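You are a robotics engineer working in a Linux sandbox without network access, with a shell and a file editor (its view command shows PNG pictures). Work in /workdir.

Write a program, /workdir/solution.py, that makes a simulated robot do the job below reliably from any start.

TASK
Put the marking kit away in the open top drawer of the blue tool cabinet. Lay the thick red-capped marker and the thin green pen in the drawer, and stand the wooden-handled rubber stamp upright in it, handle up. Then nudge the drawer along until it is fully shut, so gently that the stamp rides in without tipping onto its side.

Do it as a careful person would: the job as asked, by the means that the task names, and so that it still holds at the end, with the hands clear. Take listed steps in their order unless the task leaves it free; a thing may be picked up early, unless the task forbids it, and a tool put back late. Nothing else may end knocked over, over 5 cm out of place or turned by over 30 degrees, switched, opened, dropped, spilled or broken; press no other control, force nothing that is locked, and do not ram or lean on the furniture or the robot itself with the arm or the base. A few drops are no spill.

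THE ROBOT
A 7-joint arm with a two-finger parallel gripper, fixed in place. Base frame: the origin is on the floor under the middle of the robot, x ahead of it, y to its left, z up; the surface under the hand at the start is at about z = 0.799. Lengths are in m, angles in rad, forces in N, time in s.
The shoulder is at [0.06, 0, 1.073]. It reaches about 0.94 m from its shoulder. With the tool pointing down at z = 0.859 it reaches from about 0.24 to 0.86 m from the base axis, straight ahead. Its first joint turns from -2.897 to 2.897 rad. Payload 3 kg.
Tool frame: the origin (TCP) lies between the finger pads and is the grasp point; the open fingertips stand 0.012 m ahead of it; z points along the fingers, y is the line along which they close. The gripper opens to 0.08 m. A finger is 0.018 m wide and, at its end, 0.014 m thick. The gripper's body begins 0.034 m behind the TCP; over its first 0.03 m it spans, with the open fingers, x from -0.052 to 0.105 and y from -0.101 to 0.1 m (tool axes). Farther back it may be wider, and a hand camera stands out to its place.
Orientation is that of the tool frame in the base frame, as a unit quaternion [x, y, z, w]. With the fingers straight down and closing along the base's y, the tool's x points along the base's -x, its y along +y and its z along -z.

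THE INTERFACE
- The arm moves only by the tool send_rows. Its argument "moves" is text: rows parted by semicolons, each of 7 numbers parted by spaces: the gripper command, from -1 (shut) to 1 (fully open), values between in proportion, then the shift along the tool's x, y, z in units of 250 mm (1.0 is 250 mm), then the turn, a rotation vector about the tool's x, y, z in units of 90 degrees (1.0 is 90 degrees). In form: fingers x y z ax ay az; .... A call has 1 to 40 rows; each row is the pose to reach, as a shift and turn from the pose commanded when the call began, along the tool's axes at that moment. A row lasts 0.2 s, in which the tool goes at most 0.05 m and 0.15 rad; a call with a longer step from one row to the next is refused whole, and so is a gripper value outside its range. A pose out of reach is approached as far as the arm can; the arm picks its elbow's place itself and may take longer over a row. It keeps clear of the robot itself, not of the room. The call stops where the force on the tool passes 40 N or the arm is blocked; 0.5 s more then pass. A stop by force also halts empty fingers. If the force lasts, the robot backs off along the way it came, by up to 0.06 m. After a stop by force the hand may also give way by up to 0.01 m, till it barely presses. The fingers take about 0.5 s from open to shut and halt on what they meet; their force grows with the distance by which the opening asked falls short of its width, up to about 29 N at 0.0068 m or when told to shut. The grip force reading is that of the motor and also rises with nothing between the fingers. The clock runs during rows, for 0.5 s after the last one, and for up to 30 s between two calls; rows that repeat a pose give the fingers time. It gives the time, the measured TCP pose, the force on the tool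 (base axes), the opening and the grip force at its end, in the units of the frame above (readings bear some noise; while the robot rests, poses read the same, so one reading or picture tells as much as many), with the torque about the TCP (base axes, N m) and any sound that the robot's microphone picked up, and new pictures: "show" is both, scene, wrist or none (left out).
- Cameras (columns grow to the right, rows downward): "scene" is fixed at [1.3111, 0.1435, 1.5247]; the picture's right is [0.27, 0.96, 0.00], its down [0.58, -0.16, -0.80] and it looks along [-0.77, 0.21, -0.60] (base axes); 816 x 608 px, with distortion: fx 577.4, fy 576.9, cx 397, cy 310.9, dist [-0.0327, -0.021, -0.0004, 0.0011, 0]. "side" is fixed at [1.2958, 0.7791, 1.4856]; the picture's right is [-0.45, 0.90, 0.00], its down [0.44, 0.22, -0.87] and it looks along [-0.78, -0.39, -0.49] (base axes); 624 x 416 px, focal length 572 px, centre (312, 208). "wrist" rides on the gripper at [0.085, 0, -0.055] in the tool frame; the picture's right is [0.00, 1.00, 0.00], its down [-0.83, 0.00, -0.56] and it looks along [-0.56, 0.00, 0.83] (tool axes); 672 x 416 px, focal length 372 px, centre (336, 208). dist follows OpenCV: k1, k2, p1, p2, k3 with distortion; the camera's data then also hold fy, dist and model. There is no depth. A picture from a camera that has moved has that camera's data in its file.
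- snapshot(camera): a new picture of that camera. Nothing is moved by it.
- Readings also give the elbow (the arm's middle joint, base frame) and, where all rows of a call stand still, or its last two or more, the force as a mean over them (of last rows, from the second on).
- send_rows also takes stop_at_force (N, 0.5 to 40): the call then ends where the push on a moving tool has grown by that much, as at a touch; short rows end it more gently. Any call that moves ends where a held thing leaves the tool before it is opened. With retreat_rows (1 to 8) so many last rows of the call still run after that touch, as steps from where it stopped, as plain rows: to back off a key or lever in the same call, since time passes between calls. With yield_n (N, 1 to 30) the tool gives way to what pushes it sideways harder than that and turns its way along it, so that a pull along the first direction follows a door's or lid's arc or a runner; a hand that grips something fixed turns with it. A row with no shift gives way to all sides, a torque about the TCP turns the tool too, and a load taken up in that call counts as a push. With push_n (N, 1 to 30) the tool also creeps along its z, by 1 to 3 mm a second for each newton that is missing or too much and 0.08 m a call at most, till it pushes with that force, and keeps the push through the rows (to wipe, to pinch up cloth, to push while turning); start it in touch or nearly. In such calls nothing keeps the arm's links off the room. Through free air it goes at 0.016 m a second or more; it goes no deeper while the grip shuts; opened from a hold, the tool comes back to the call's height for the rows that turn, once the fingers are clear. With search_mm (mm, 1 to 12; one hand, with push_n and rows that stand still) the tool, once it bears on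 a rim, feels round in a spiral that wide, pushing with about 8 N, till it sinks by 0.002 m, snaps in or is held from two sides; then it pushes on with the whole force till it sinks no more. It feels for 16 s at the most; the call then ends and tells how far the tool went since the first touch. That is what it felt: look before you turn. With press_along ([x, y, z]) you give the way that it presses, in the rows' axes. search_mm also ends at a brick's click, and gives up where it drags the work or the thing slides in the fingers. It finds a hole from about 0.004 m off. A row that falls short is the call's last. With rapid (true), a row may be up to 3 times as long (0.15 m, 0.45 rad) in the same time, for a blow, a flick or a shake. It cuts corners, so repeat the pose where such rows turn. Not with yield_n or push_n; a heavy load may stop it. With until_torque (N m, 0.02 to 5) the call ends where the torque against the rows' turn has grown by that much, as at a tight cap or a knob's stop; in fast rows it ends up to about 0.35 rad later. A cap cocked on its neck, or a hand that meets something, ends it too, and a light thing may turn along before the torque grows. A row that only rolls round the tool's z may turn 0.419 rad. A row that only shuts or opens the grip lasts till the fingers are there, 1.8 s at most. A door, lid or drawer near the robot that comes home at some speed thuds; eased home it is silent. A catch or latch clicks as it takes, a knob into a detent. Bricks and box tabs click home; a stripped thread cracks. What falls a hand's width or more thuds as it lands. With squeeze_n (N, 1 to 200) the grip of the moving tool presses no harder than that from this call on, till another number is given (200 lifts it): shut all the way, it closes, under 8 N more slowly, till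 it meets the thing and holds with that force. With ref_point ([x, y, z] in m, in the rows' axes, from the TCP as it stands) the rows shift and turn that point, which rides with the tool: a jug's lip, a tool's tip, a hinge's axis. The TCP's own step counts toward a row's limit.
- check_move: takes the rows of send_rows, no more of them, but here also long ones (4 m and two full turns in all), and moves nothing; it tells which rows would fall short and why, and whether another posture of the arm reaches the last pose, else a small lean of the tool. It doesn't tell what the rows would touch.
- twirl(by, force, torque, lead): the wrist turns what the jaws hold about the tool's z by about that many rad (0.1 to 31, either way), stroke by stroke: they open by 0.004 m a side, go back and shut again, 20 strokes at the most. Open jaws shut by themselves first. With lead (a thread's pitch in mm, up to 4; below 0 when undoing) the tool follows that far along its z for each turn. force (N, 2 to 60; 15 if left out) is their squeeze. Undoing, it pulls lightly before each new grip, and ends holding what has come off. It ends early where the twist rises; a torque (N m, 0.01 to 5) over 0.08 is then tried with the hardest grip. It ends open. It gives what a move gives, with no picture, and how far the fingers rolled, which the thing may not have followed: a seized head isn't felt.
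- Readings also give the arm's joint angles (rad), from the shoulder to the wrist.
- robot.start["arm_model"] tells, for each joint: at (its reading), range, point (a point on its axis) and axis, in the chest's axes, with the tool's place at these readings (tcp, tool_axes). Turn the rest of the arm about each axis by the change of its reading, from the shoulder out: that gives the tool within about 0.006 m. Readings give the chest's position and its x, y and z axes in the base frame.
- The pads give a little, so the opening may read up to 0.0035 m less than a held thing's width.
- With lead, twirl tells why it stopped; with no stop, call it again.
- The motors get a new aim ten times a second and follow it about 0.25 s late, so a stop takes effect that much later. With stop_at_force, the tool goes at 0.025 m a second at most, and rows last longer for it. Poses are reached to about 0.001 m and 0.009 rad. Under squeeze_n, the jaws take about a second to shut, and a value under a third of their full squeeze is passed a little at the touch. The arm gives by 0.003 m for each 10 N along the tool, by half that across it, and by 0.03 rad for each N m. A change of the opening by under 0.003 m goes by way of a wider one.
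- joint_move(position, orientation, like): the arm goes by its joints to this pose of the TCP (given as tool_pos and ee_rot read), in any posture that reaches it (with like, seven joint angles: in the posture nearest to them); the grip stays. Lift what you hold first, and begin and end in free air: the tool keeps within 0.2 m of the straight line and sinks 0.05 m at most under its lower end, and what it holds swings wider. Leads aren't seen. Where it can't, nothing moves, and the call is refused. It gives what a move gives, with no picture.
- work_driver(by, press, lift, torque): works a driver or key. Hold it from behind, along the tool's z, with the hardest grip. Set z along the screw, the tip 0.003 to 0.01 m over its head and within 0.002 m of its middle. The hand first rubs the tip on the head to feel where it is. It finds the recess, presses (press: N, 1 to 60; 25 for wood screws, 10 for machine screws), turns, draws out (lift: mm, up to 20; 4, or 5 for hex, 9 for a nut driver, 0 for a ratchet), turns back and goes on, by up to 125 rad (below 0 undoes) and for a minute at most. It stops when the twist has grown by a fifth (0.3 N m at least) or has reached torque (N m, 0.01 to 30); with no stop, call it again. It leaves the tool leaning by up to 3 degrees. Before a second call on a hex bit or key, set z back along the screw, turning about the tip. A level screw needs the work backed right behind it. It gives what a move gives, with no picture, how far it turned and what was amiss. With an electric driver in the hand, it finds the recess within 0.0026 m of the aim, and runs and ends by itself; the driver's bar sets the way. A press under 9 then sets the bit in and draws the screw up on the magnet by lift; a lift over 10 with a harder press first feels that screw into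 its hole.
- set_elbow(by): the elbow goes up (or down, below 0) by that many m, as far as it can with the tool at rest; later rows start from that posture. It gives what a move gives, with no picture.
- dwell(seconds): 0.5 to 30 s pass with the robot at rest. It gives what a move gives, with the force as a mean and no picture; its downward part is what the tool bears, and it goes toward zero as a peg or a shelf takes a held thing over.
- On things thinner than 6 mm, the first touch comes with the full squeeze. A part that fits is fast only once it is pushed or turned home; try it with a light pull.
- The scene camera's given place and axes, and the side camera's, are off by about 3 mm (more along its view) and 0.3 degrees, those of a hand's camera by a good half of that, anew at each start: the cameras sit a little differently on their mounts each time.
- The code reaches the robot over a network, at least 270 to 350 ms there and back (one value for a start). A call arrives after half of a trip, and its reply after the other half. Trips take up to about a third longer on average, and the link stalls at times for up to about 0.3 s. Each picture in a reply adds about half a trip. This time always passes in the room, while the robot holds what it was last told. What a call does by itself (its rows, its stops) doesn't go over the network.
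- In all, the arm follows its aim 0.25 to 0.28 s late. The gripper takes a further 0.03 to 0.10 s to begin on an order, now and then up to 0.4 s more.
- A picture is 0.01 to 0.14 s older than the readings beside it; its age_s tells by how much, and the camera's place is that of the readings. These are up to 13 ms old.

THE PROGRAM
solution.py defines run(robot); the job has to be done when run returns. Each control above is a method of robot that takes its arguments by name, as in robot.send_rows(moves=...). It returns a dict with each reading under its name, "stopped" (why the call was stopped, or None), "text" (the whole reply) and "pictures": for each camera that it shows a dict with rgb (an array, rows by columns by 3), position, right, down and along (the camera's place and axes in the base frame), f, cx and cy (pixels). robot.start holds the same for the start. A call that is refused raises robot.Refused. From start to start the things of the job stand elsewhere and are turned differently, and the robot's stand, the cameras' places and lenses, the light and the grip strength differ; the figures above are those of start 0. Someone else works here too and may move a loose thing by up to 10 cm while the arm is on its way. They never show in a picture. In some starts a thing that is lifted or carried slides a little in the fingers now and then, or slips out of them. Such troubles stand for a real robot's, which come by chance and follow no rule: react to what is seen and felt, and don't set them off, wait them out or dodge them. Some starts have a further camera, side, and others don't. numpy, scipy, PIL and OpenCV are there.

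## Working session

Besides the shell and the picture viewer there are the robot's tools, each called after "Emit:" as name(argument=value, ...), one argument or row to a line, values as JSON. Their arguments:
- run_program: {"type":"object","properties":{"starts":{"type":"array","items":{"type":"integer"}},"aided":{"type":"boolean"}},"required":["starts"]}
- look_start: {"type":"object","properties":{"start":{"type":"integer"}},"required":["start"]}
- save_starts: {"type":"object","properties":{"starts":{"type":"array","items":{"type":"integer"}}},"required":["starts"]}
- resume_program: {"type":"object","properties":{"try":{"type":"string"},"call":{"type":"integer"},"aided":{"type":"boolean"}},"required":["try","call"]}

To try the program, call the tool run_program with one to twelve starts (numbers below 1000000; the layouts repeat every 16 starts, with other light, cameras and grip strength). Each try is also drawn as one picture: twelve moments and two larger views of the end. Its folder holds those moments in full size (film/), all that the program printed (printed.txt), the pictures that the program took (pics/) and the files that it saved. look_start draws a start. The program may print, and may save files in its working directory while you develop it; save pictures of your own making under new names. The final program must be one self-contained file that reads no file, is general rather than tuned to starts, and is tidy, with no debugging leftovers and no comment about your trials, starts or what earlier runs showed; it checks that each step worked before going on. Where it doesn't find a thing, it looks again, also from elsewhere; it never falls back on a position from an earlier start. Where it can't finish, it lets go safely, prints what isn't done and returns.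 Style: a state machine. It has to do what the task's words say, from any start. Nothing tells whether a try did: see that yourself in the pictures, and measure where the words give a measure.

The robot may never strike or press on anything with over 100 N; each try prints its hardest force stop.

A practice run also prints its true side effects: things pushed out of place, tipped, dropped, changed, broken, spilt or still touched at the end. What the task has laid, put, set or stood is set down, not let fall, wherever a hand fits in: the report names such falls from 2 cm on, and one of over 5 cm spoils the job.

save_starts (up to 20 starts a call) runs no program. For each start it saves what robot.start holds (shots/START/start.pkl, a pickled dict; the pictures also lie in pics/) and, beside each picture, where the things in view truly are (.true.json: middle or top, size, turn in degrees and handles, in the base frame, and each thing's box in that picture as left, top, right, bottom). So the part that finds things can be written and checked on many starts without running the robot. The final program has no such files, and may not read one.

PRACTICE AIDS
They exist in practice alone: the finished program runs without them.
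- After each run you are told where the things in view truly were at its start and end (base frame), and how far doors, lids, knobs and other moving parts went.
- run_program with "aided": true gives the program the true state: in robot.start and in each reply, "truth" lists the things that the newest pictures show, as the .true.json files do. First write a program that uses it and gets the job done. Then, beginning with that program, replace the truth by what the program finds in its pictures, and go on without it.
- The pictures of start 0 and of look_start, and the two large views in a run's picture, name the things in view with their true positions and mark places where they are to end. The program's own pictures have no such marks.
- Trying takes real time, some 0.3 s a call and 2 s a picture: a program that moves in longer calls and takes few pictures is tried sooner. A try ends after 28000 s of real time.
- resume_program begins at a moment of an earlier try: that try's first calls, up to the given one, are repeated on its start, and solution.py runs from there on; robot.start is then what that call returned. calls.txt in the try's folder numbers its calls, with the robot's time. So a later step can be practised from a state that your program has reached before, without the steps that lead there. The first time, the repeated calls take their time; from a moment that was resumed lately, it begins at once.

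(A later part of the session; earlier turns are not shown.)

View /workdir/dev/o.jpg

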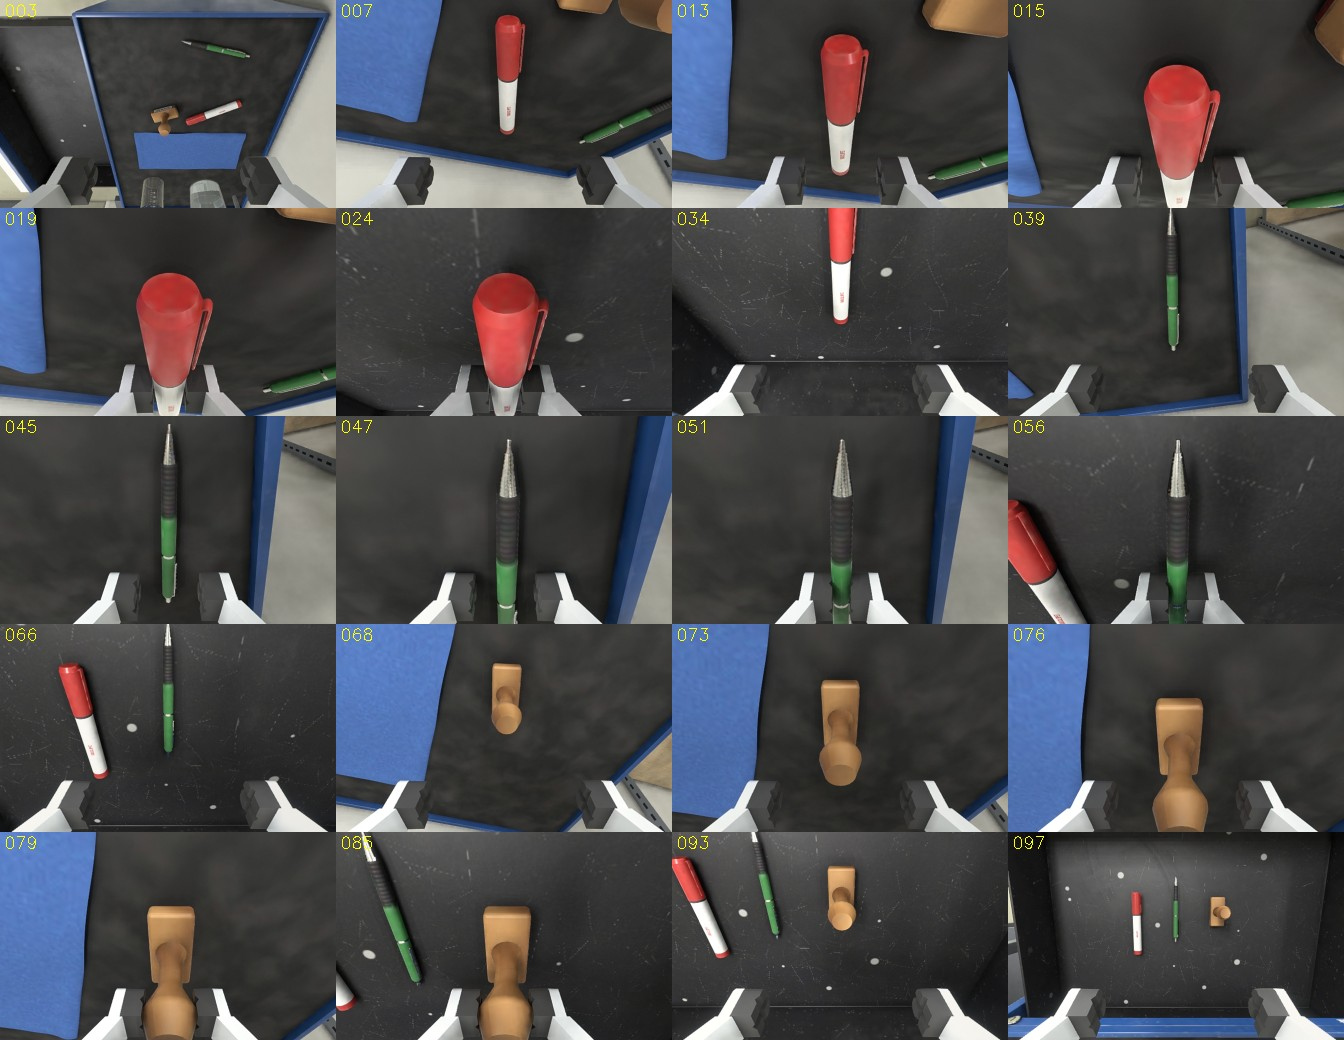

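Emit:
run_program(
  starts=[1,2,3,4,5,6],
)

```text
start 1: the program ran to its end; ended at 260 s after 134 calls; force stops 0; side effects: none; picture: runs/004_start1/film.png
truly, at the start (base frame, m): marker pen middle [0.809, -0.41, 0.969], turned 158.0 degrees; top tool cabinet drawer inside top [0.299, -0.55, 0.799], turned -90.0 degrees; pen middle [0.576, -0.382, 0.965], turned 109.0 degrees; rubber stamp middle [0.657, -0.442, 0.999], turned -119.0 degrees; top tool cabinet drawer middle [0.199, -0.55, 0.841], slid to 0.36 (shut 0.0, open 0.375)
truly, at the end (base frame, m): marker pen middle [0.659, -0.609, 0.807], turned -180.0 degrees; pen middle [0.628, -0.698, 0.803], turned 180.0 degrees; rubber stamp middle [0.63, -0.51, 0.838], turned -180.0 degrees; top tool cabinet drawer middle [0.559, -0.55, 0.841], slid to -0.0 (shut 0.0, open 0.375); polishing cloth middle [0.67, -0.581, 0.961]; lab beaker middle [0.592, -0.78, 1.007], turned 0.0 degrees; second tool cabinet drawer middle [0.559, -0.55, 0.694], slid to 0.0 (shut 0.0, open 0.375); measuring jug middle [0.75, -0.76, 1.032], turned 0.0 degrees
truly, parts that move: top tool cabinet drawer slides from 0 (shut) to 375 (open) mm: 360 at the start, -0 to 360 on the way, -0 at the end; second tool cabinet drawer slides from 0 (shut) to 375 (open) mm: 0 at the start, 0 to 0 on the way, 0 at the end; third tool cabinet drawer slides from 0 (shut) to 375 (open) mm: 0 at the start, 0 to 0 on the way, 0 at the end
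[0.0031, -0.5512, 1.0021] [-0.5, -0.9, -1.0] 0.0 33.5 [-2.285, 0.166, 0.518, 2.077, 0.377, 1.038, -1.986] {} None 
   send 221.8 5 [0.0013, -0.5478, 0.9208] [0.0, 0.0, -0.6] 0.0 33.7 [-2.244, 0.297, 0.482, 2.145, 0.375, 0.853, -2.033] {} None 
   send 228.5 29 [0.0442, -0.5481, 0.9207] [-4.8, -1.9, 0.5] 0.0 33.2 [-2.187, 0.278, 0.503, 2.18, 0.401, 0.806, -1.981] {'stop_at_force': 20} None 
   send 232.4 15 [0.1158, -0.5479, 0.9207] [-4.4, -0.3, -0.4] 0.0 33.0 [-2.133, 0.279, 0.585, 2.206, 0.403, 0.744, -1.869] {'stop_at_force': 20} None 
   send 237.2 17 [0.1973, -0.547, 0.9214] [-3.6, -1.5, -1.3] 0.0 32.9 [-2.007, 0.293, 0.614, 2.21, 0.419, 0.661, -1.74] {'stop_at_force': 20} None 
   send 242.1 17 [0.281, -0.5481, 0.9209] [-4.1, 1.5, 0.3] 0.0 33.5 [-1.885, 0.361, 0.648, 2.154, 0.347, 0.597, -1.557] {'stop_at_force': 20} None 
   send 247.1 17 [0.3642, -0.5486, 0.9208] [-4.8, 1.6, 0.7] 0.0 33.1 [-1.705, 0.438, 0.609, 2.058, 0.274, 0.557, -1.377] {'stop_at_force': 20} None 
   send 250.4 9 [0.375, -0.5494, 0.9207] [-3.5, 1.5, 0.3] 0.0 33.3 [-1.681, 0.45, 0.602, 2.04, 0.262, 0.555, -1.354] {'stop_at_force': 10} None 
   send 252.9 8 [0.3853, -0.5469, 0.9209] [-0.1, 0.2, 1.2] 0.0 33.0 [-1.66, 0.457, 0.6, 2.033, 0.257, 0.548, -1.335] {'stop_at_force': 10} None 
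   send 255.6 8 [0.391, -0.549, 0.9212] [-0.5, 1.8, 0.3] 0.0 33.6 [-1.646, 0.466, 0.593, 2.018, 0.25, 0.552, -1.323] {'stop_at_force': 10} stopped in row 8: the force on the tool changed by as much as was asked; the commanded pose now lies on the row's line, as far along as the tool got 
   pushed 0.35970163240713304 t: 255.6
tool_pos: [0.391, -0.549, 0.9212]
ee_rot: [0.003, 0.977, -0.001, 0.212]
ft_force: [-0.5, 1.8, 0.3]
torque: [0.0, 0.0, 0.05]
grip_width: 0.0
gripper_force: 33.6
joint angles: [-1.646, 0.466, 0.593, 2.018, 0.25, 0.552, -1.323]
elbow: [0.091, -0.2027, 1.3224]
joints allow a turn about the tool's z of: [3.665, -3.142]
chest position: [0.0, 0.0001, 1.0727]
chest axes: [[1.0, 0.0, 0.0], [0.0, 1.0, 0.0], [0.0, 0.0, 1.0]]
heard: click
stopped in row 8: the force on the tool changed by as much as was asked; the commanded pose now lies on the row's line, as far along as the tool got
   send 257.7 6 [0.351, -0.5483, 0.921] [-0.4, -0.4, -0.3] 0.0 33.4 [-1.728, 0.421, 0.611, 2.079, 0.3, 0.56, -1.415] {} None 
CONFIRM stamp
   send 259.7 6 [0.3515, -0.5496, 1.0415] [-0.7, 0.7, 0.0] 0.0 33.6 [-1.756, 0.211, 0.623, 1.991, 0.363, 0.829, -1.374] {} None 
The kit is put away and the drawer is shut.

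start 2: the program ran to its end; ended at 133 s after 68 calls; force stops 0; side effects: none; picture: runs/004_start2/film.png
truly, at the start (base frame, m): marker pen middle [0.292, 0.614, 0.969], turned -105.0 degrees; top tool cabinet drawer inside top [0.4, 0.349, 0.799], turned 0.0 degrees; pen middle [0.093, 0.627, 0.965], turned -84.0 degrees; rubber stamp middle [0.29, 0.846, 0.999], turned -91.0 degrees; top tool cabinet drawer middle [0.4, 0.249, 0.841], slid to 0.36 (shut 0.0, open 0.375)
truly, at the end (base frame, m): marker pen middle [0.55, 0.318, 0.808], turned -90.0 degrees; top tool cabinet drawer inside top [0.4, 0.349, 0.799], turned 0.0 degrees; pen middle [0.46, 0.346, 0.804], turned -90.0 degrees; rubber stamp middle [0.29, 0.846, 0.999], turned -91.0 degrees; top tool cabinet drawer middle [0.4, 0.249, 0.841], slid to 0.36 (shut 0.0, open 0.375); second tool cabinet drawer middle [0.4, 0.609, 0.694], slid to 0.0 (shut 0.0, open 0.375); lab beaker middle [0.63, 0.654, 1.007], turned 90.0 degrees; polishing cloth middle [0.43, 0.72, 0.961]
truly, parts that move: top tool cabinet drawer slides from 0 (shut) to 375 (open) mm: 360 at the start, 360 to 360 on the way, 360 at the end; second tool cabinet drawer slides from 0 (shut) to 375 (open) mm: 0 at the start, 0 to 0 on the way, 0 at the end; third tool cabinet drawer slides from 0 (shut) to 375 (open) mm: 0 at the start, 0 to 0 on the way, 0 at the end
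 0.19, 0.258, 1.997, -0.061, 0.963, -0.12] {} None 
   send 98.1 9 [0.0968, 0.5866, 0.9737] [-0.1, 0.1, 0.0] 0.0216 0.1 [1.258, 0.232, 0.26, 2.039, -0.073, 0.874, -0.115] {'stop_at_force': 5} None 
   miss [-0.0001 -0.0007  0.0002  0.0024 -0.004  -0.0045]
   send 105.5 5 [0.0968, 0.5866, 0.9736] [-0.2, 0.1, -0.2] 0.0086 13.6 [1.258, 0.234, 0.26, 2.039, -0.073, 0.874, -0.115] {} None 
CARRY pen
   send 107.5 5 [0.0965, 0.5871, 0.9988] [0.1, 0.1, -0.5] 0.0086 13.3 [1.251, 0.199, 0.267, 2.014, -0.061, 0.93, -0.122] {} None 
   held fit pen [-0.6   -0.022  0.021] [4.1994e+02 7.9000e-01 1.4000e-01] [236.8    0.53   0.37]
   send 109.4 2 [0.0966, 0.5881, 1.0143] [0.3, 0.0, 0.4] 0.0086 13.7 [1.248, 0.183, 0.271, 1.993, -0.054, 0.969, -0.126] {} None 
   send 115.2 25 [0.4579, 0.3032, 1.0159] [-0.7, -0.1, 0.1] 0.0086 13.2 [0.775, -0.073, -0.124, 2.306, -0.009, 0.911, -0.909] {} None 
   send 118.3 11 [0.4609, 0.3049, 0.8326] [-0.3, 0.2, 0.7] 0.0086 13.6 [0.822, 0.312, -0.159, 2.381, 0.113, 0.459, -1.0] {} None 
SET_DOWN pen
   held fit pen [-0.32   -0.005   0.0045] [5.0575e+02 7.6000e-01 2.0000e-01] [365.14   0.6    0.38]
   send 120.3 3 [0.4609, 0.305, 0.8233] [-0.3, 0.8, -1.2] 0.0086 13.1 [0.817, 0.335, -0.152, 2.377, 0.12, 0.436, -1.005] {} None 
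   send 123.5 15 [0.4611, 0.3051, 0.8124] [-0.2, -0.4, 0.6] 0.0086 13.3 [0.808, 0.365, -0.141, 2.374, 0.129, 0.412, -1.011] {'stop_at_force': 3} stopped in row 12: the force on the tool changed by as much as was asked; the commanded pose now lies on the row's line, as far along as the tool got 
   touch [ 0.0002  0.0002 -0.0001 -0.     -0.      0.    ]
   send 125.6 5 [0.4611, 0.3051, 0.8124] [0.2, 0.2, -0.7] 0.0275 0.0 [0.808, 0.365, -0.141, 2.374, 0.129, 0.412, -1.011] {} None 
   send 127.9 7 [0.4597, 0.3047, 0.858] [-0.8, -0.2, -0.6] 0.0275 0.0 [0.82, 0.246, -0.161, 2.389, 0.082, 0.513, -0.976] {} None 
CHECK pen
   send 129.9 6 [0.4602, 0.304, 0.9183] [1.0, 0.2, -0.1] 0.0275 0.1 [0.819, 0.106, -0.168, 2.379, 0.031, 0.661, -0.941] {} None 
   send 131.9 3 [0.4602, 0.3042, 0.9182] [0.8, 0.5, 0.8] 0.0792 0.0 [0.819, 0.106, -0.168, 2.379, 0.031, 0.661, -0.941] {} None 
   sees stamp False top 2 [0.29   0.8782 0.9735] -93 0.25 [0. 0.]
   sees marker True drawer 0 [0.5498 0.3182 0.808 ] -90 0.2 [0.96 0.96]
   sees pen True drawer 0 [0.4597 0.3471 0.8039] -90 0.23 [0.89 1.06]
   cabinet [4.000e-01 4.895e-01 3.000e-04] None
CHOOSE pen
CHOOSE stamp
GIVE_UP stamp
Not done: the stamp is not put away; the drawer is not shut.

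start 3: the program ran to its end; ended at 196 s after 96 calls; force stops 0; side effects: none; picture: runs/004_start3/film.png
truly, at the start (base frame, m): marker pen middle [0.407, 0.686, 0.969], turned -11.0 degrees; top tool cabinet drawer inside top [0.55, 0.399, 0.799], turned 0.0 degrees; pen middle [0.28, 0.619, 0.965], turned 96.0 degrees; rubber stamp middle [0.273, 0.718, 0.999], turned 180.0 degrees; top tool cabinet drawer middle [0.55, 0.299, 0.841], slid to 0.36 (shut 0.0, open 0.375)
truly, at the end (base frame, m): marker pen middle [0.429, 0.728, 0.808], turned -90.0 degrees; pen middle [0.552, 0.725, 0.804], turned 90.0 degrees; rubber stamp middle [0.642, 0.726, 0.838], turned -89.0 degrees; top tool cabinet drawer middle [0.55, 0.659, 0.841], slid to -0.0 (shut 0.0, open 0.375); lab beaker middle [0.726, 0.661, 1.007], turned 90.0 degrees; polishing cloth middle [0.58, 0.77, 0.961]; second tool cabinet drawer middle [0.55, 0.659, 0.694], slid to 0.0 (shut 0.0, open 0.375); measuring jug middle [0.76, 0.85, 1.032], turned 90.0 degrees
truly, parts that move: top tool cabinet drawer slides from 0 (shut) to 375 (open) mm: 360 at the start, -0 to 360 on the way, -0 at the end; second tool cabinet drawer slides from 0 (shut) to 375 (open) mm: 0 at the start, 0 to 0 on the way, 0 at the end; third tool cabinet drawer slides from 0 (shut) to 375 (open) mm: 0 at the start, 0 to 0 on the way, 0 at the end
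, -0.1] 0.0001 30.8 [0.483, -0.058, -0.394, 2.354, 0.527, 0.867, -1.833] {} None 
   send 158.9 4 [0.5505, 0.0969, 0.9204] [-1.1, 0.0, -0.2] 0.0001 29.8 [0.478, 0.11, -0.372, 2.384, 0.716, 0.742, -2.011] {} None 
   send 165.5 29 [0.5498, 0.1404, 0.922] [-1.5, -4.9, 0.8] 0.0001 30.3 [0.52, 0.117, -0.321, 2.374, 0.731, 0.707, -1.936] {'stop_at_force': 20} None 
   send 169.3 15 [0.5511, 0.2115, 0.9212] [-1.3, -5.0, 0.0] 0.0001 30.5 [0.679, 0.169, -0.339, 2.32, 0.78, 0.665, -1.838] {'stop_at_force': 20} None 
   send 173.9 17 [0.5514, 0.2957, 0.9194] [0.7, -3.3, 2.1] 0.0001 30.2 [0.744, 0.25, -0.253, 2.22, 0.794, 0.621, -1.709] {'stop_at_force': 20} None 
   send 178.6 17 [0.5502, 0.3806, 0.9198] [1.2, -3.6, 0.5] 0.0001 30.0 [0.845, 0.351, -0.23, 2.079, 0.784, 0.606, -1.56] {'stop_at_force': 20} None 
   send 183.2 17 [0.551, 0.4656, 0.9203] [-1.0, -2.0, -1.5] 0.0001 30.2 [0.897, 0.478, -0.187, 1.888, 0.735, 0.613, -1.4] {'stop_at_force': 20} None 
   send 186.0 8 [0.5516, 0.475, 0.9206] [-1.3, -3.7, -1.3] 0.0001 30.1 [0.906, 0.494, -0.187, 1.864, 0.723, 0.614, -1.37] {'stop_at_force': 10} None 
   send 188.6 9 [0.552, 0.486, 0.9211] [-0.1, -0.3, 0.0] 0.0001 30.4 [0.944, 0.515, -0.218, 1.833, 0.74, 0.625, -1.363] {'stop_at_force': 10} None 
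   send 191.4 8 [0.5521, 0.4908, 0.9204] [-0.2, -1.1, -0.2] 0.0001 29.7 [0.944, 0.525, -0.213, 1.819, 0.735, 0.627, -1.353] {'stop_at_force': 10} stopped in row 8: the force on the tool changed by as much as was asked; the commanded pose now lies on the row's line, as far along as the tool got 
   pushed 0.36390302977915956 t: 191.4
tool_pos: [0.5521, 0.4908, 0.9204]
ee_rot: [-0.688, 0.695, 0.15, 0.149]
ft_force: [-0.2, -1.1, -0.2]
torque: [0.02, 0.0, -0.01]
grip_width: 0.0001
gripper_force: 29.7
joint angles: [0.944, 0.525, -0.213, 1.819, 0.735, 0.627, -1.353]
elbow: [0.208, 0.177, 1.3045]
joints allow a turn about the tool's z of: [3.665, -3.316]
chest position: [-0.0002, -0.0, 1.073]
chest axes: [[1.0, 0.0, 0.0], [0.0, 1.0, 0.0], [0.0, 0.0, 1.0]]
heard: click
stopped in row 8: the force on the tool changed by as much as was asked; the commanded pose now lies on the row's line, as far along as the tool got
   send 193.6 7 [0.5534, 0.4508, 0.9205] [0.1, 0.6, 0.4] 0.0001 30.4 [0.901, 0.459, -0.208, 1.918, 0.754, 0.611, -1.428] {} None 
CONFIRM stamp
   send 195.6 6 [0.5519, 0.4514, 1.0427] [-0.2, 0.3, -0.2] 0.0001 30.0 [0.922, 0.276, -0.255, 1.871, 0.56, 0.803, -1.229] {} None 
The kit is put away and the drawer is shut.

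start 4: the program ran to its end; ended at 224 s after 114 calls; force stops 0; side effects: none; picture: runs/004_start4/film.png
truly, at the start (base frame, m): marker pen middle [0.745, 0.213, 0.969], turned -119.0 degrees; top tool cabinet drawer inside top [0.53, -0.177, 0.799], turned -45.0 degrees; pen middle [0.624, 0.152, 0.965], turned -67.0 degrees; rubber stamp middle [0.537, 0.239, 0.999], turned 56.0 degrees; top tool cabinet drawer middle [0.459, -0.248, 0.841], slid to 0.36 (shut 0.0, open 0.375)
truly, at the end (base frame, m): marker pen middle [0.845, -0.031, 0.808], turned -135.0 degrees; pen middle [0.803, 0.053, 0.803], turned -135.0 degrees; top tool cabinet drawer middle [0.713, 0.006, 0.841], slid to -0.0 (shut 0.0, open 0.375); polishing cloth middle [0.813, 0.063, 0.961]; lab beaker middle [0.903, -0.129, 1.007], turned 45.0 degrees; second tool cabinet drawer middle [0.713, 0.006, 0.694], slid to 0.0 (shut 0.0, open 0.375); measuring jug middle [0.997, -0.007, 1.032], turned 45.0 degrees
truly, parts that move: top tool cabinet drawer slides from 0 (shut) to 375 (open) mm: 360 at the start, -0 to 360 on the way, -0 at the end; second tool cabinet drawer slides from 0 (shut) to 375 (open) mm: 0 at the start, 0 to 0 on the way, 0 at the end; third tool cabinet drawer slides from 0 (shut) to 375 (open) mm: 0 at the start, 0 to 0 on the way, 0 at the end
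2, -0.5] 0.0 26.0 [-0.422, 0.099, -0.681, 2.386, 0.595, 0.911, -2.316] {} None 
   send 191.7 29 [0.3484, -0.3589, 0.9215] [-3.6, -2.4, -0.3] 0.0 25.6 [-0.372, 0.056, -0.635, 2.436, 0.611, 0.855, -2.244] {'stop_at_force': 20} None 
   send 195.3 14 [0.3972, -0.3106, 0.9212] [-2.0, -2.7, 1.3] 0.0 25.6 [-0.291, 0.019, -0.555, 2.485, 0.634, 0.771, -2.119] {'stop_at_force': 20} None 
   send 200.0 17 [0.457, -0.2502, 0.921] [-2.4, -3.9, 2.7] 0.0 25.6 [-0.195, 0.024, -0.456, 2.491, 0.7, 0.7, -1.995] {'stop_at_force': 20} None 
   send 204.8 17 [0.5159, -0.1911, 0.9201] [-3.2, -3.0, 2.4] 0.0 25.3 [-0.105, 0.07, -0.36, 2.449, 0.766, 0.635, -1.874] {'stop_at_force': 20} None 
   send 209.5 17 [0.575, -0.1317, 0.9203] [-2.8, -1.7, 0.5] 0.0 26.3 [-0.023, 0.148, -0.276, 2.356, 0.799, 0.59, -1.742] {'stop_at_force': 20} None 
   send 212.7 9 [0.5825, -0.1247, 0.9202] [-2.1, -2.8, 0.3] 0.0 25.2 [-0.012, 0.157, -0.264, 2.349, 0.808, 0.571, -1.724] {'stop_at_force': 10} None 
   send 215.3 9 [0.5913, -0.1176, 0.9212] [0.0, -0.4, 0.0] 0.0 25.7 [-0.005, 0.171, -0.257, 2.328, 0.805, 0.572, -1.712] {'stop_at_force': 10} None 
   send 217.7 8 [0.5954, -0.1132, 0.9201] [-3.5, -5.1, 0.1] 0.0 25.5 [0.003, 0.182, -0.253, 2.316, 0.785, 0.572, -1.681] {'stop_at_force': 10} None 
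   send 219.4 11 [0.595, -0.113, 0.92] [-1.5, -1.4, -0.1] 0.0 26.1 [0.0, 0.182, -0.251, 2.316, 0.798, 0.576, -1.686] {'stop_at_force': 10} stopped in row 4: the force on the tool changed by as much as was asked; the commanded pose now lies on the row's line, as far along as the tool got 
   pushed 0.3627283393899452 t: 219.4
tool_pos: [0.595, -0.113, 0.92]
ee_rot: [-0.371, 0.905, 0.081, 0.19]
ft_force: [-1.5, -1.4, -0.1]
torque: [0.01, -0.03, -0.04]
grip_width: 0.0
gripper_force: 26.1
joint angles: [0.0, 0.182, -0.251, 2.316, 0.798, 0.576, -1.686]
elbow: [0.1963, -0.0164, 1.3681]
joints allow a turn about the tool's z of: [3.84, -1.92]
chest position: [-0.0002, -0.0001, 1.0729]
chest axes: [[1.0, 0.0, 0.0001], [0.0, 1.0, 0.0], [-0.0001, 0.0, 1.0]]
stopped in row 4: the force on the tool changed by as much as was asked; the commanded pose now lies on the row's line, as far along as the tool got
   send 221.4 6 [0.5673, -0.1412, 0.9198] [-0.5, -0.4, 0.3] 0.0 25.5 [-0.042, 0.138, -0.279, 2.372, 0.794, 0.592, -1.754] {} None 
CONFIRM stamp
   send 223.4 6 [0.5667, -0.1409, 1.039] [0.9, 0.0, -0.2] 0.0 25.4 [-0.052, -0.098, -0.302, 2.323, 0.499, 0.798, -1.464] {} None 
The kit is put away and the drawer is shut.

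start 5: the program ran to its end; ended at 149 s after 74 calls; force stops 0; side effects: stamp tipped; picture: runs/004_start5/film.png
truly, at the start (base frame, m): marker pen middle [0.784, 0.445, 0.969], turned 36.0 degrees; top tool cabinet drawer inside top [0.636, 0.141, 0.799], turned -45.0 degrees; pen middle [0.69, 0.563, 0.965], turned -117.0 degrees; rubber stamp middle [0.692, 0.386, 0.999], turned -35.0 degrees; top tool cabinet drawer middle [0.565, 0.07, 0.841], slid to 0.36 (shut 0.0, open 0.375)
truly, at the end (base frame, m): marker pen middle [0.552, 0.181, 0.808], turned -60.0 degrees; top tool cabinet drawer inside top [0.636, 0.141, 0.799], turned -45.0 degrees; pen middle [0.696, 0.073, 0.804], turned -105.0 degrees; rubber stamp middle [0.654, 0.336, 0.977], turned -38.0 degrees; top tool cabinet drawer middle [0.565, 0.07, 0.841], slid to 0.36 (shut 0.0, open 0.375); polishing cloth middle [0.92, 0.381, 0.961]; second tool cabinet drawer middle [0.82, 0.324, 0.694], slid to 0.0 (shut 0.0, open 0.375)
truly, parts that move: top tool cabinet drawer slides from 0 (shut) to 375 (open) mm: 360 at the start, 360 to 360 on the way, 360 at the end; second tool cabinet drawer slides from 0 (shut) to 375 (open) mm: 0 at the start, 0 to 0 on the way, 0 at the end
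2 6.8000e-01 4.9000e-01] [213.91   0.47   0.75]
   send 117.2 3 [0.692, 0.0522, 0.8243] [-0.8, 0.1, -0.2] 0.0087 40.5 [0.117, 0.593, -0.07, 1.923, 0.567, 0.611, -1.717] {} None 
   send 120.5 14 [0.6919, 0.0519, 0.8145] [-0.2, -0.7, 0.7] 0.0087 41.2 [0.108, 0.613, -0.061, 1.918, 0.576, 0.595, -1.73] {'stop_at_force': 3} stopped in row 12: the force on the tool changed by as much as was asked; the commanded pose now lies on the row's line, as far along as the tool got 
   touch [-0.0002  0.     -0.0001  0.0012 -0.0002 -0.0011]
   send 122.8 5 [0.6919, 0.052, 0.8145] [0.3, -0.8, -0.3] 0.0279 0.1 [0.108, 0.613, -0.061, 1.918, 0.576, 0.595, -1.73] {} None 
   send 125.0 7 [0.6886, 0.0398, 0.8577] [0.2, 0.3, 0.1] 0.0279 0.0 [0.103, 0.517, -0.084, 1.95, 0.536, 0.661, -1.703] {} None 
CHECK pen
   send 127.2 6 [0.6878, 0.0393, 0.9171] [1.0, -0.1, 0.3] 0.0279 0.1 [0.112, 0.407, -0.105, 1.955, 0.475, 0.759, -1.637] {} None 
   send 129.2 3 [0.6879, 0.0395, 0.917] [-0.7, 0.5, 0.4] 0.08 0.0 [0.112, 0.407, -0.105, 1.955, 0.476, 0.759, -1.639] {} None 
   sees stamp False top 1 [0.6623 0.399  0.9735] -126 0.23 [0. 0.]
   sees marker True drawer 0 [0.5519 0.184  0.8083] -60 0.26 [0.96 0.83]
   sees pen True drawer 0 [0.6972 0.0776 0.804 ] -105 0.21 [0.89 1.06]
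   cabinet [0.7342 0.2395 5.4962] None
CHOOSE pen
APPROACH stamp
   send 132.7 5 [0.6886, 0.0397, 1.0002] [0.1, 0.5, 0.8] 0.08 0.0 [0.115, 0.284, -0.122, 1.906, 0.401, 0.916, -1.552] {} None 
   send 138.7 25 [0.6413, 0.4145, 1.0633] [0.1, -1.2, 0.0] 0.08 0.0 [0.902, 0.499, -0.281, 1.447, -0.155, 1.131, 1.347] {} None 
   send 139.9 2 [0.6412, 0.4144, 1.062] [-0.4, 0.0, 0.5] 0.08 0.1 [0.906, 0.501, -0.283, 1.445, -0.162, 1.133, 1.351] {} None 
   sees stamp True top 1 [0.6452 0.3102 0.9735] -37 0.2 [0.85 0.96]
   sees marker True drawer 0 [0.553  0.18   0.8083] -60 0.43 [0.8  0.79]
   sees pen True drawer 0 [0.6986 0.0687 0.804 ] -105 0.5 [0.7  1.14]
   cabinet [0.7344 0.2396 5.4964] None
   grip [ 0.642  0.309  0.982  0.927  0.182 -0.291] 0.048
   send 147.4 22 [0.6132, 0.2984, 1.0669] [0.4, -0.2, -0.2] 0.08 0.0 [0.616, 0.098, -0.117, 2.066, -0.063, 0.641, -0.375] {} None 
   sees stamp True top 1 [0.643  0.323  0.9735] -37 0.21 [0.96 0.9 ]
   sees marker False drawer 0 [0.553  0.18   0.8083] -60 0.43 [0. 0.]
   sees pen False drawer 0 [0.6986 0.0687 0.804 ] -105 0.5 [0. 0.]
   cabinet [0.7349 0.2403 5.4956] None
CHOOSE stamp
CHOOSE stamp
GIVE_UP stamp
Not done: the stamp is not put away; the drawer is not shut.

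start 6: the program ran to its end; ended at 243 s after 116 calls; force stops 0; side effects: none; picture: runs/004_start6/film.png
truly, at the start (base frame, m): marker pen middle [0.197, 0.64, 0.969], turned -72.0 degrees; top tool cabinet drawer inside top [0.45, 0.399, 0.799], turned 0.0 degrees; pen middle [0.177, 0.814, 0.965], turned -92.0 degrees; rubber stamp middle [0.238, 0.871, 0.999], turned -177.0 degrees; top tool cabinet drawer middle [0.45, 0.299, 0.841], slid to 0.36 (shut 0.0, open 0.375)
truly, at the end (base frame, m): marker pen middle [0.544, 0.727, 0.808], turned -90.0 degrees; pen middle [0.425, 0.725, 0.804], turned -60.0 degrees; rubber stamp middle [0.307, 0.729, 0.838], turned 91.0 degrees; top tool cabinet drawer middle [0.45, 0.659, 0.841], slid to -0.0 (shut 0.0, open 0.375); lab beaker middle [0.618, 0.66, 1.007], turned 90.0 degrees; polishing cloth middle [0.481, 0.77, 0.961]; second tool cabinet drawer middle [0.45, 0.659, 0.694], slid to 0.0 (shut 0.0, open 0.375); measuring jug middle [0.66, 0.85, 1.032], turned 90.0 degrees
truly, parts that move: top tool cabinet drawer slides from 0 (shut) to 375 (open) mm: 360 at the start, -0 to 360 on the way, -0 at the end; second tool cabinet drawer slides from 0 (shut) to 375 (open) mm: 0 at the start, 0 to 0 on the way, 0 at the end; third tool cabinet drawer slides from 0 (shut) to 375 (open) mm: 0 at the start, 0 to 0 on the way, 0 at the end
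] | chest axes: [[1.0, 0.0, 0.0], [0.0, 1.0, 0.0], [0.0, 0.0, 1.0]]
   send 210.7 29 [0.4553, 0.1436, 0.9224] [-0.7, -3.5, -0.2] 0.0001 19.8 [0.731, -0.143, -0.466, 2.684, 0.658, 0.572, -1.864] {'stop_at_force': 20} None 
   send 214.4 14 [0.4556, 0.212, 0.9222] [2.1, -5.0, 0.1] 0.0001 19.6 [0.817, -0.073, -0.375, 2.627, 0.768, 0.52, -1.792] {'stop_at_force': 20} None 
   send 219.3 17 [0.4548, 0.2978, 0.9226] [1.2, -3.5, -1.4] 0.0001 19.7 [0.894, 0.038, -0.274, 2.505, 0.829, 0.49, -1.67] {'stop_at_force': 20} None 
   send 224.1 17 [0.4533, 0.3797, 0.9222] [0.7, -3.5, 0.8] 0.0001 19.5 [0.953, 0.157, -0.194, 2.363, 0.822, 0.454, -1.524] {'stop_at_force': 20} None 
   send 229.0 17 [0.4533, 0.4644, 0.9222] [-0.5, -3.4, 1.5] 0.0001 19.4 [1.012, 0.298, -0.154, 2.169, 0.742, 0.461, -1.335] {'stop_at_force': 20} None 
   send 232.2 9 [0.4538, 0.474, 0.921] [-1.4, -2.0, 0.0] 0.0001 20.0 [1.007, 0.318, -0.141, 2.143, 0.754, 0.466, -1.335] {'stop_at_force': 10} None 
   send 234.9 9 [0.4536, 0.4856, 0.9223] [0.6, 0.4, -0.8] 0.0001 19.8 [1.019, 0.335, -0.141, 2.117, 0.733, 0.464, -1.311] {'stop_at_force': 10} None 
   send 237.4 8 [0.4545, 0.4907, 0.9231] [-2.1, -7.2, 0.1] 0.0001 19.5 [1.019, 0.346, -0.141, 2.098, 0.726, 0.476, -1.288] {'stop_at_force': 10} None 
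   send 239.1 12 [0.4545, 0.4907, 0.9233] [-0.9, -1.7, 2.1] 0.0001 19.5 [1.019, 0.346, -0.141, 2.096, 0.721, 0.48, -1.281] {'stop_at_force': 10} stopped in row 4: the force on the tool changed by as much as was asked; the commanded pose now lies on the row's line, as far along as the tool got 
   pushed 0.3616005661504351 t: 239.1
tool_pos: [0.4545, 0.4907, 0.9233]
ee_rot: [-0.69, 0.693, 0.149, 0.143]
ft_force: [-0.9, -1.7, 2.1]
torque: [-0.03, 0.01, 0.01]
grip_width: 0.0001
gripper_force: 19.5
joint angles: [1.019, 0.346, -0.141, 2.096, 0.721, 0.48, -1.281]
elbow: [0.1668, 0.1514, 1.3434]
joints allow a turn about the tool's z of: [3.491, -3.491]
chest position: [-0.0001, -0.0, 1.0732]
chest axes: [[1.0, 0.0, 0.0], [0.0, 1.0, 0.0], [0.0, 0.0, 1.0]]
stopped in row 4: the force on the tool changed by as much as was asked; the commanded pose now lies on the row's line, as far along as the tool got
   send 241.1 6 [0.455, 0.4517, 0.9223] [0.4, -0.8, 0.7] 0.0001 19.5 [0.974, 0.278, -0.129, 2.201, 0.763, 0.449, -1.374] {} None 
CONFIRM stamp
   send 243.2 6 [0.454, 0.451, 1.0427] [-0.1, 0.3, 0.0] 0.0001 20.0 [0.984, 0.063, -0.176, 2.162, 0.49, 0.663, -1.112] {} None 
The kit is put away and the drawer is shut.
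```

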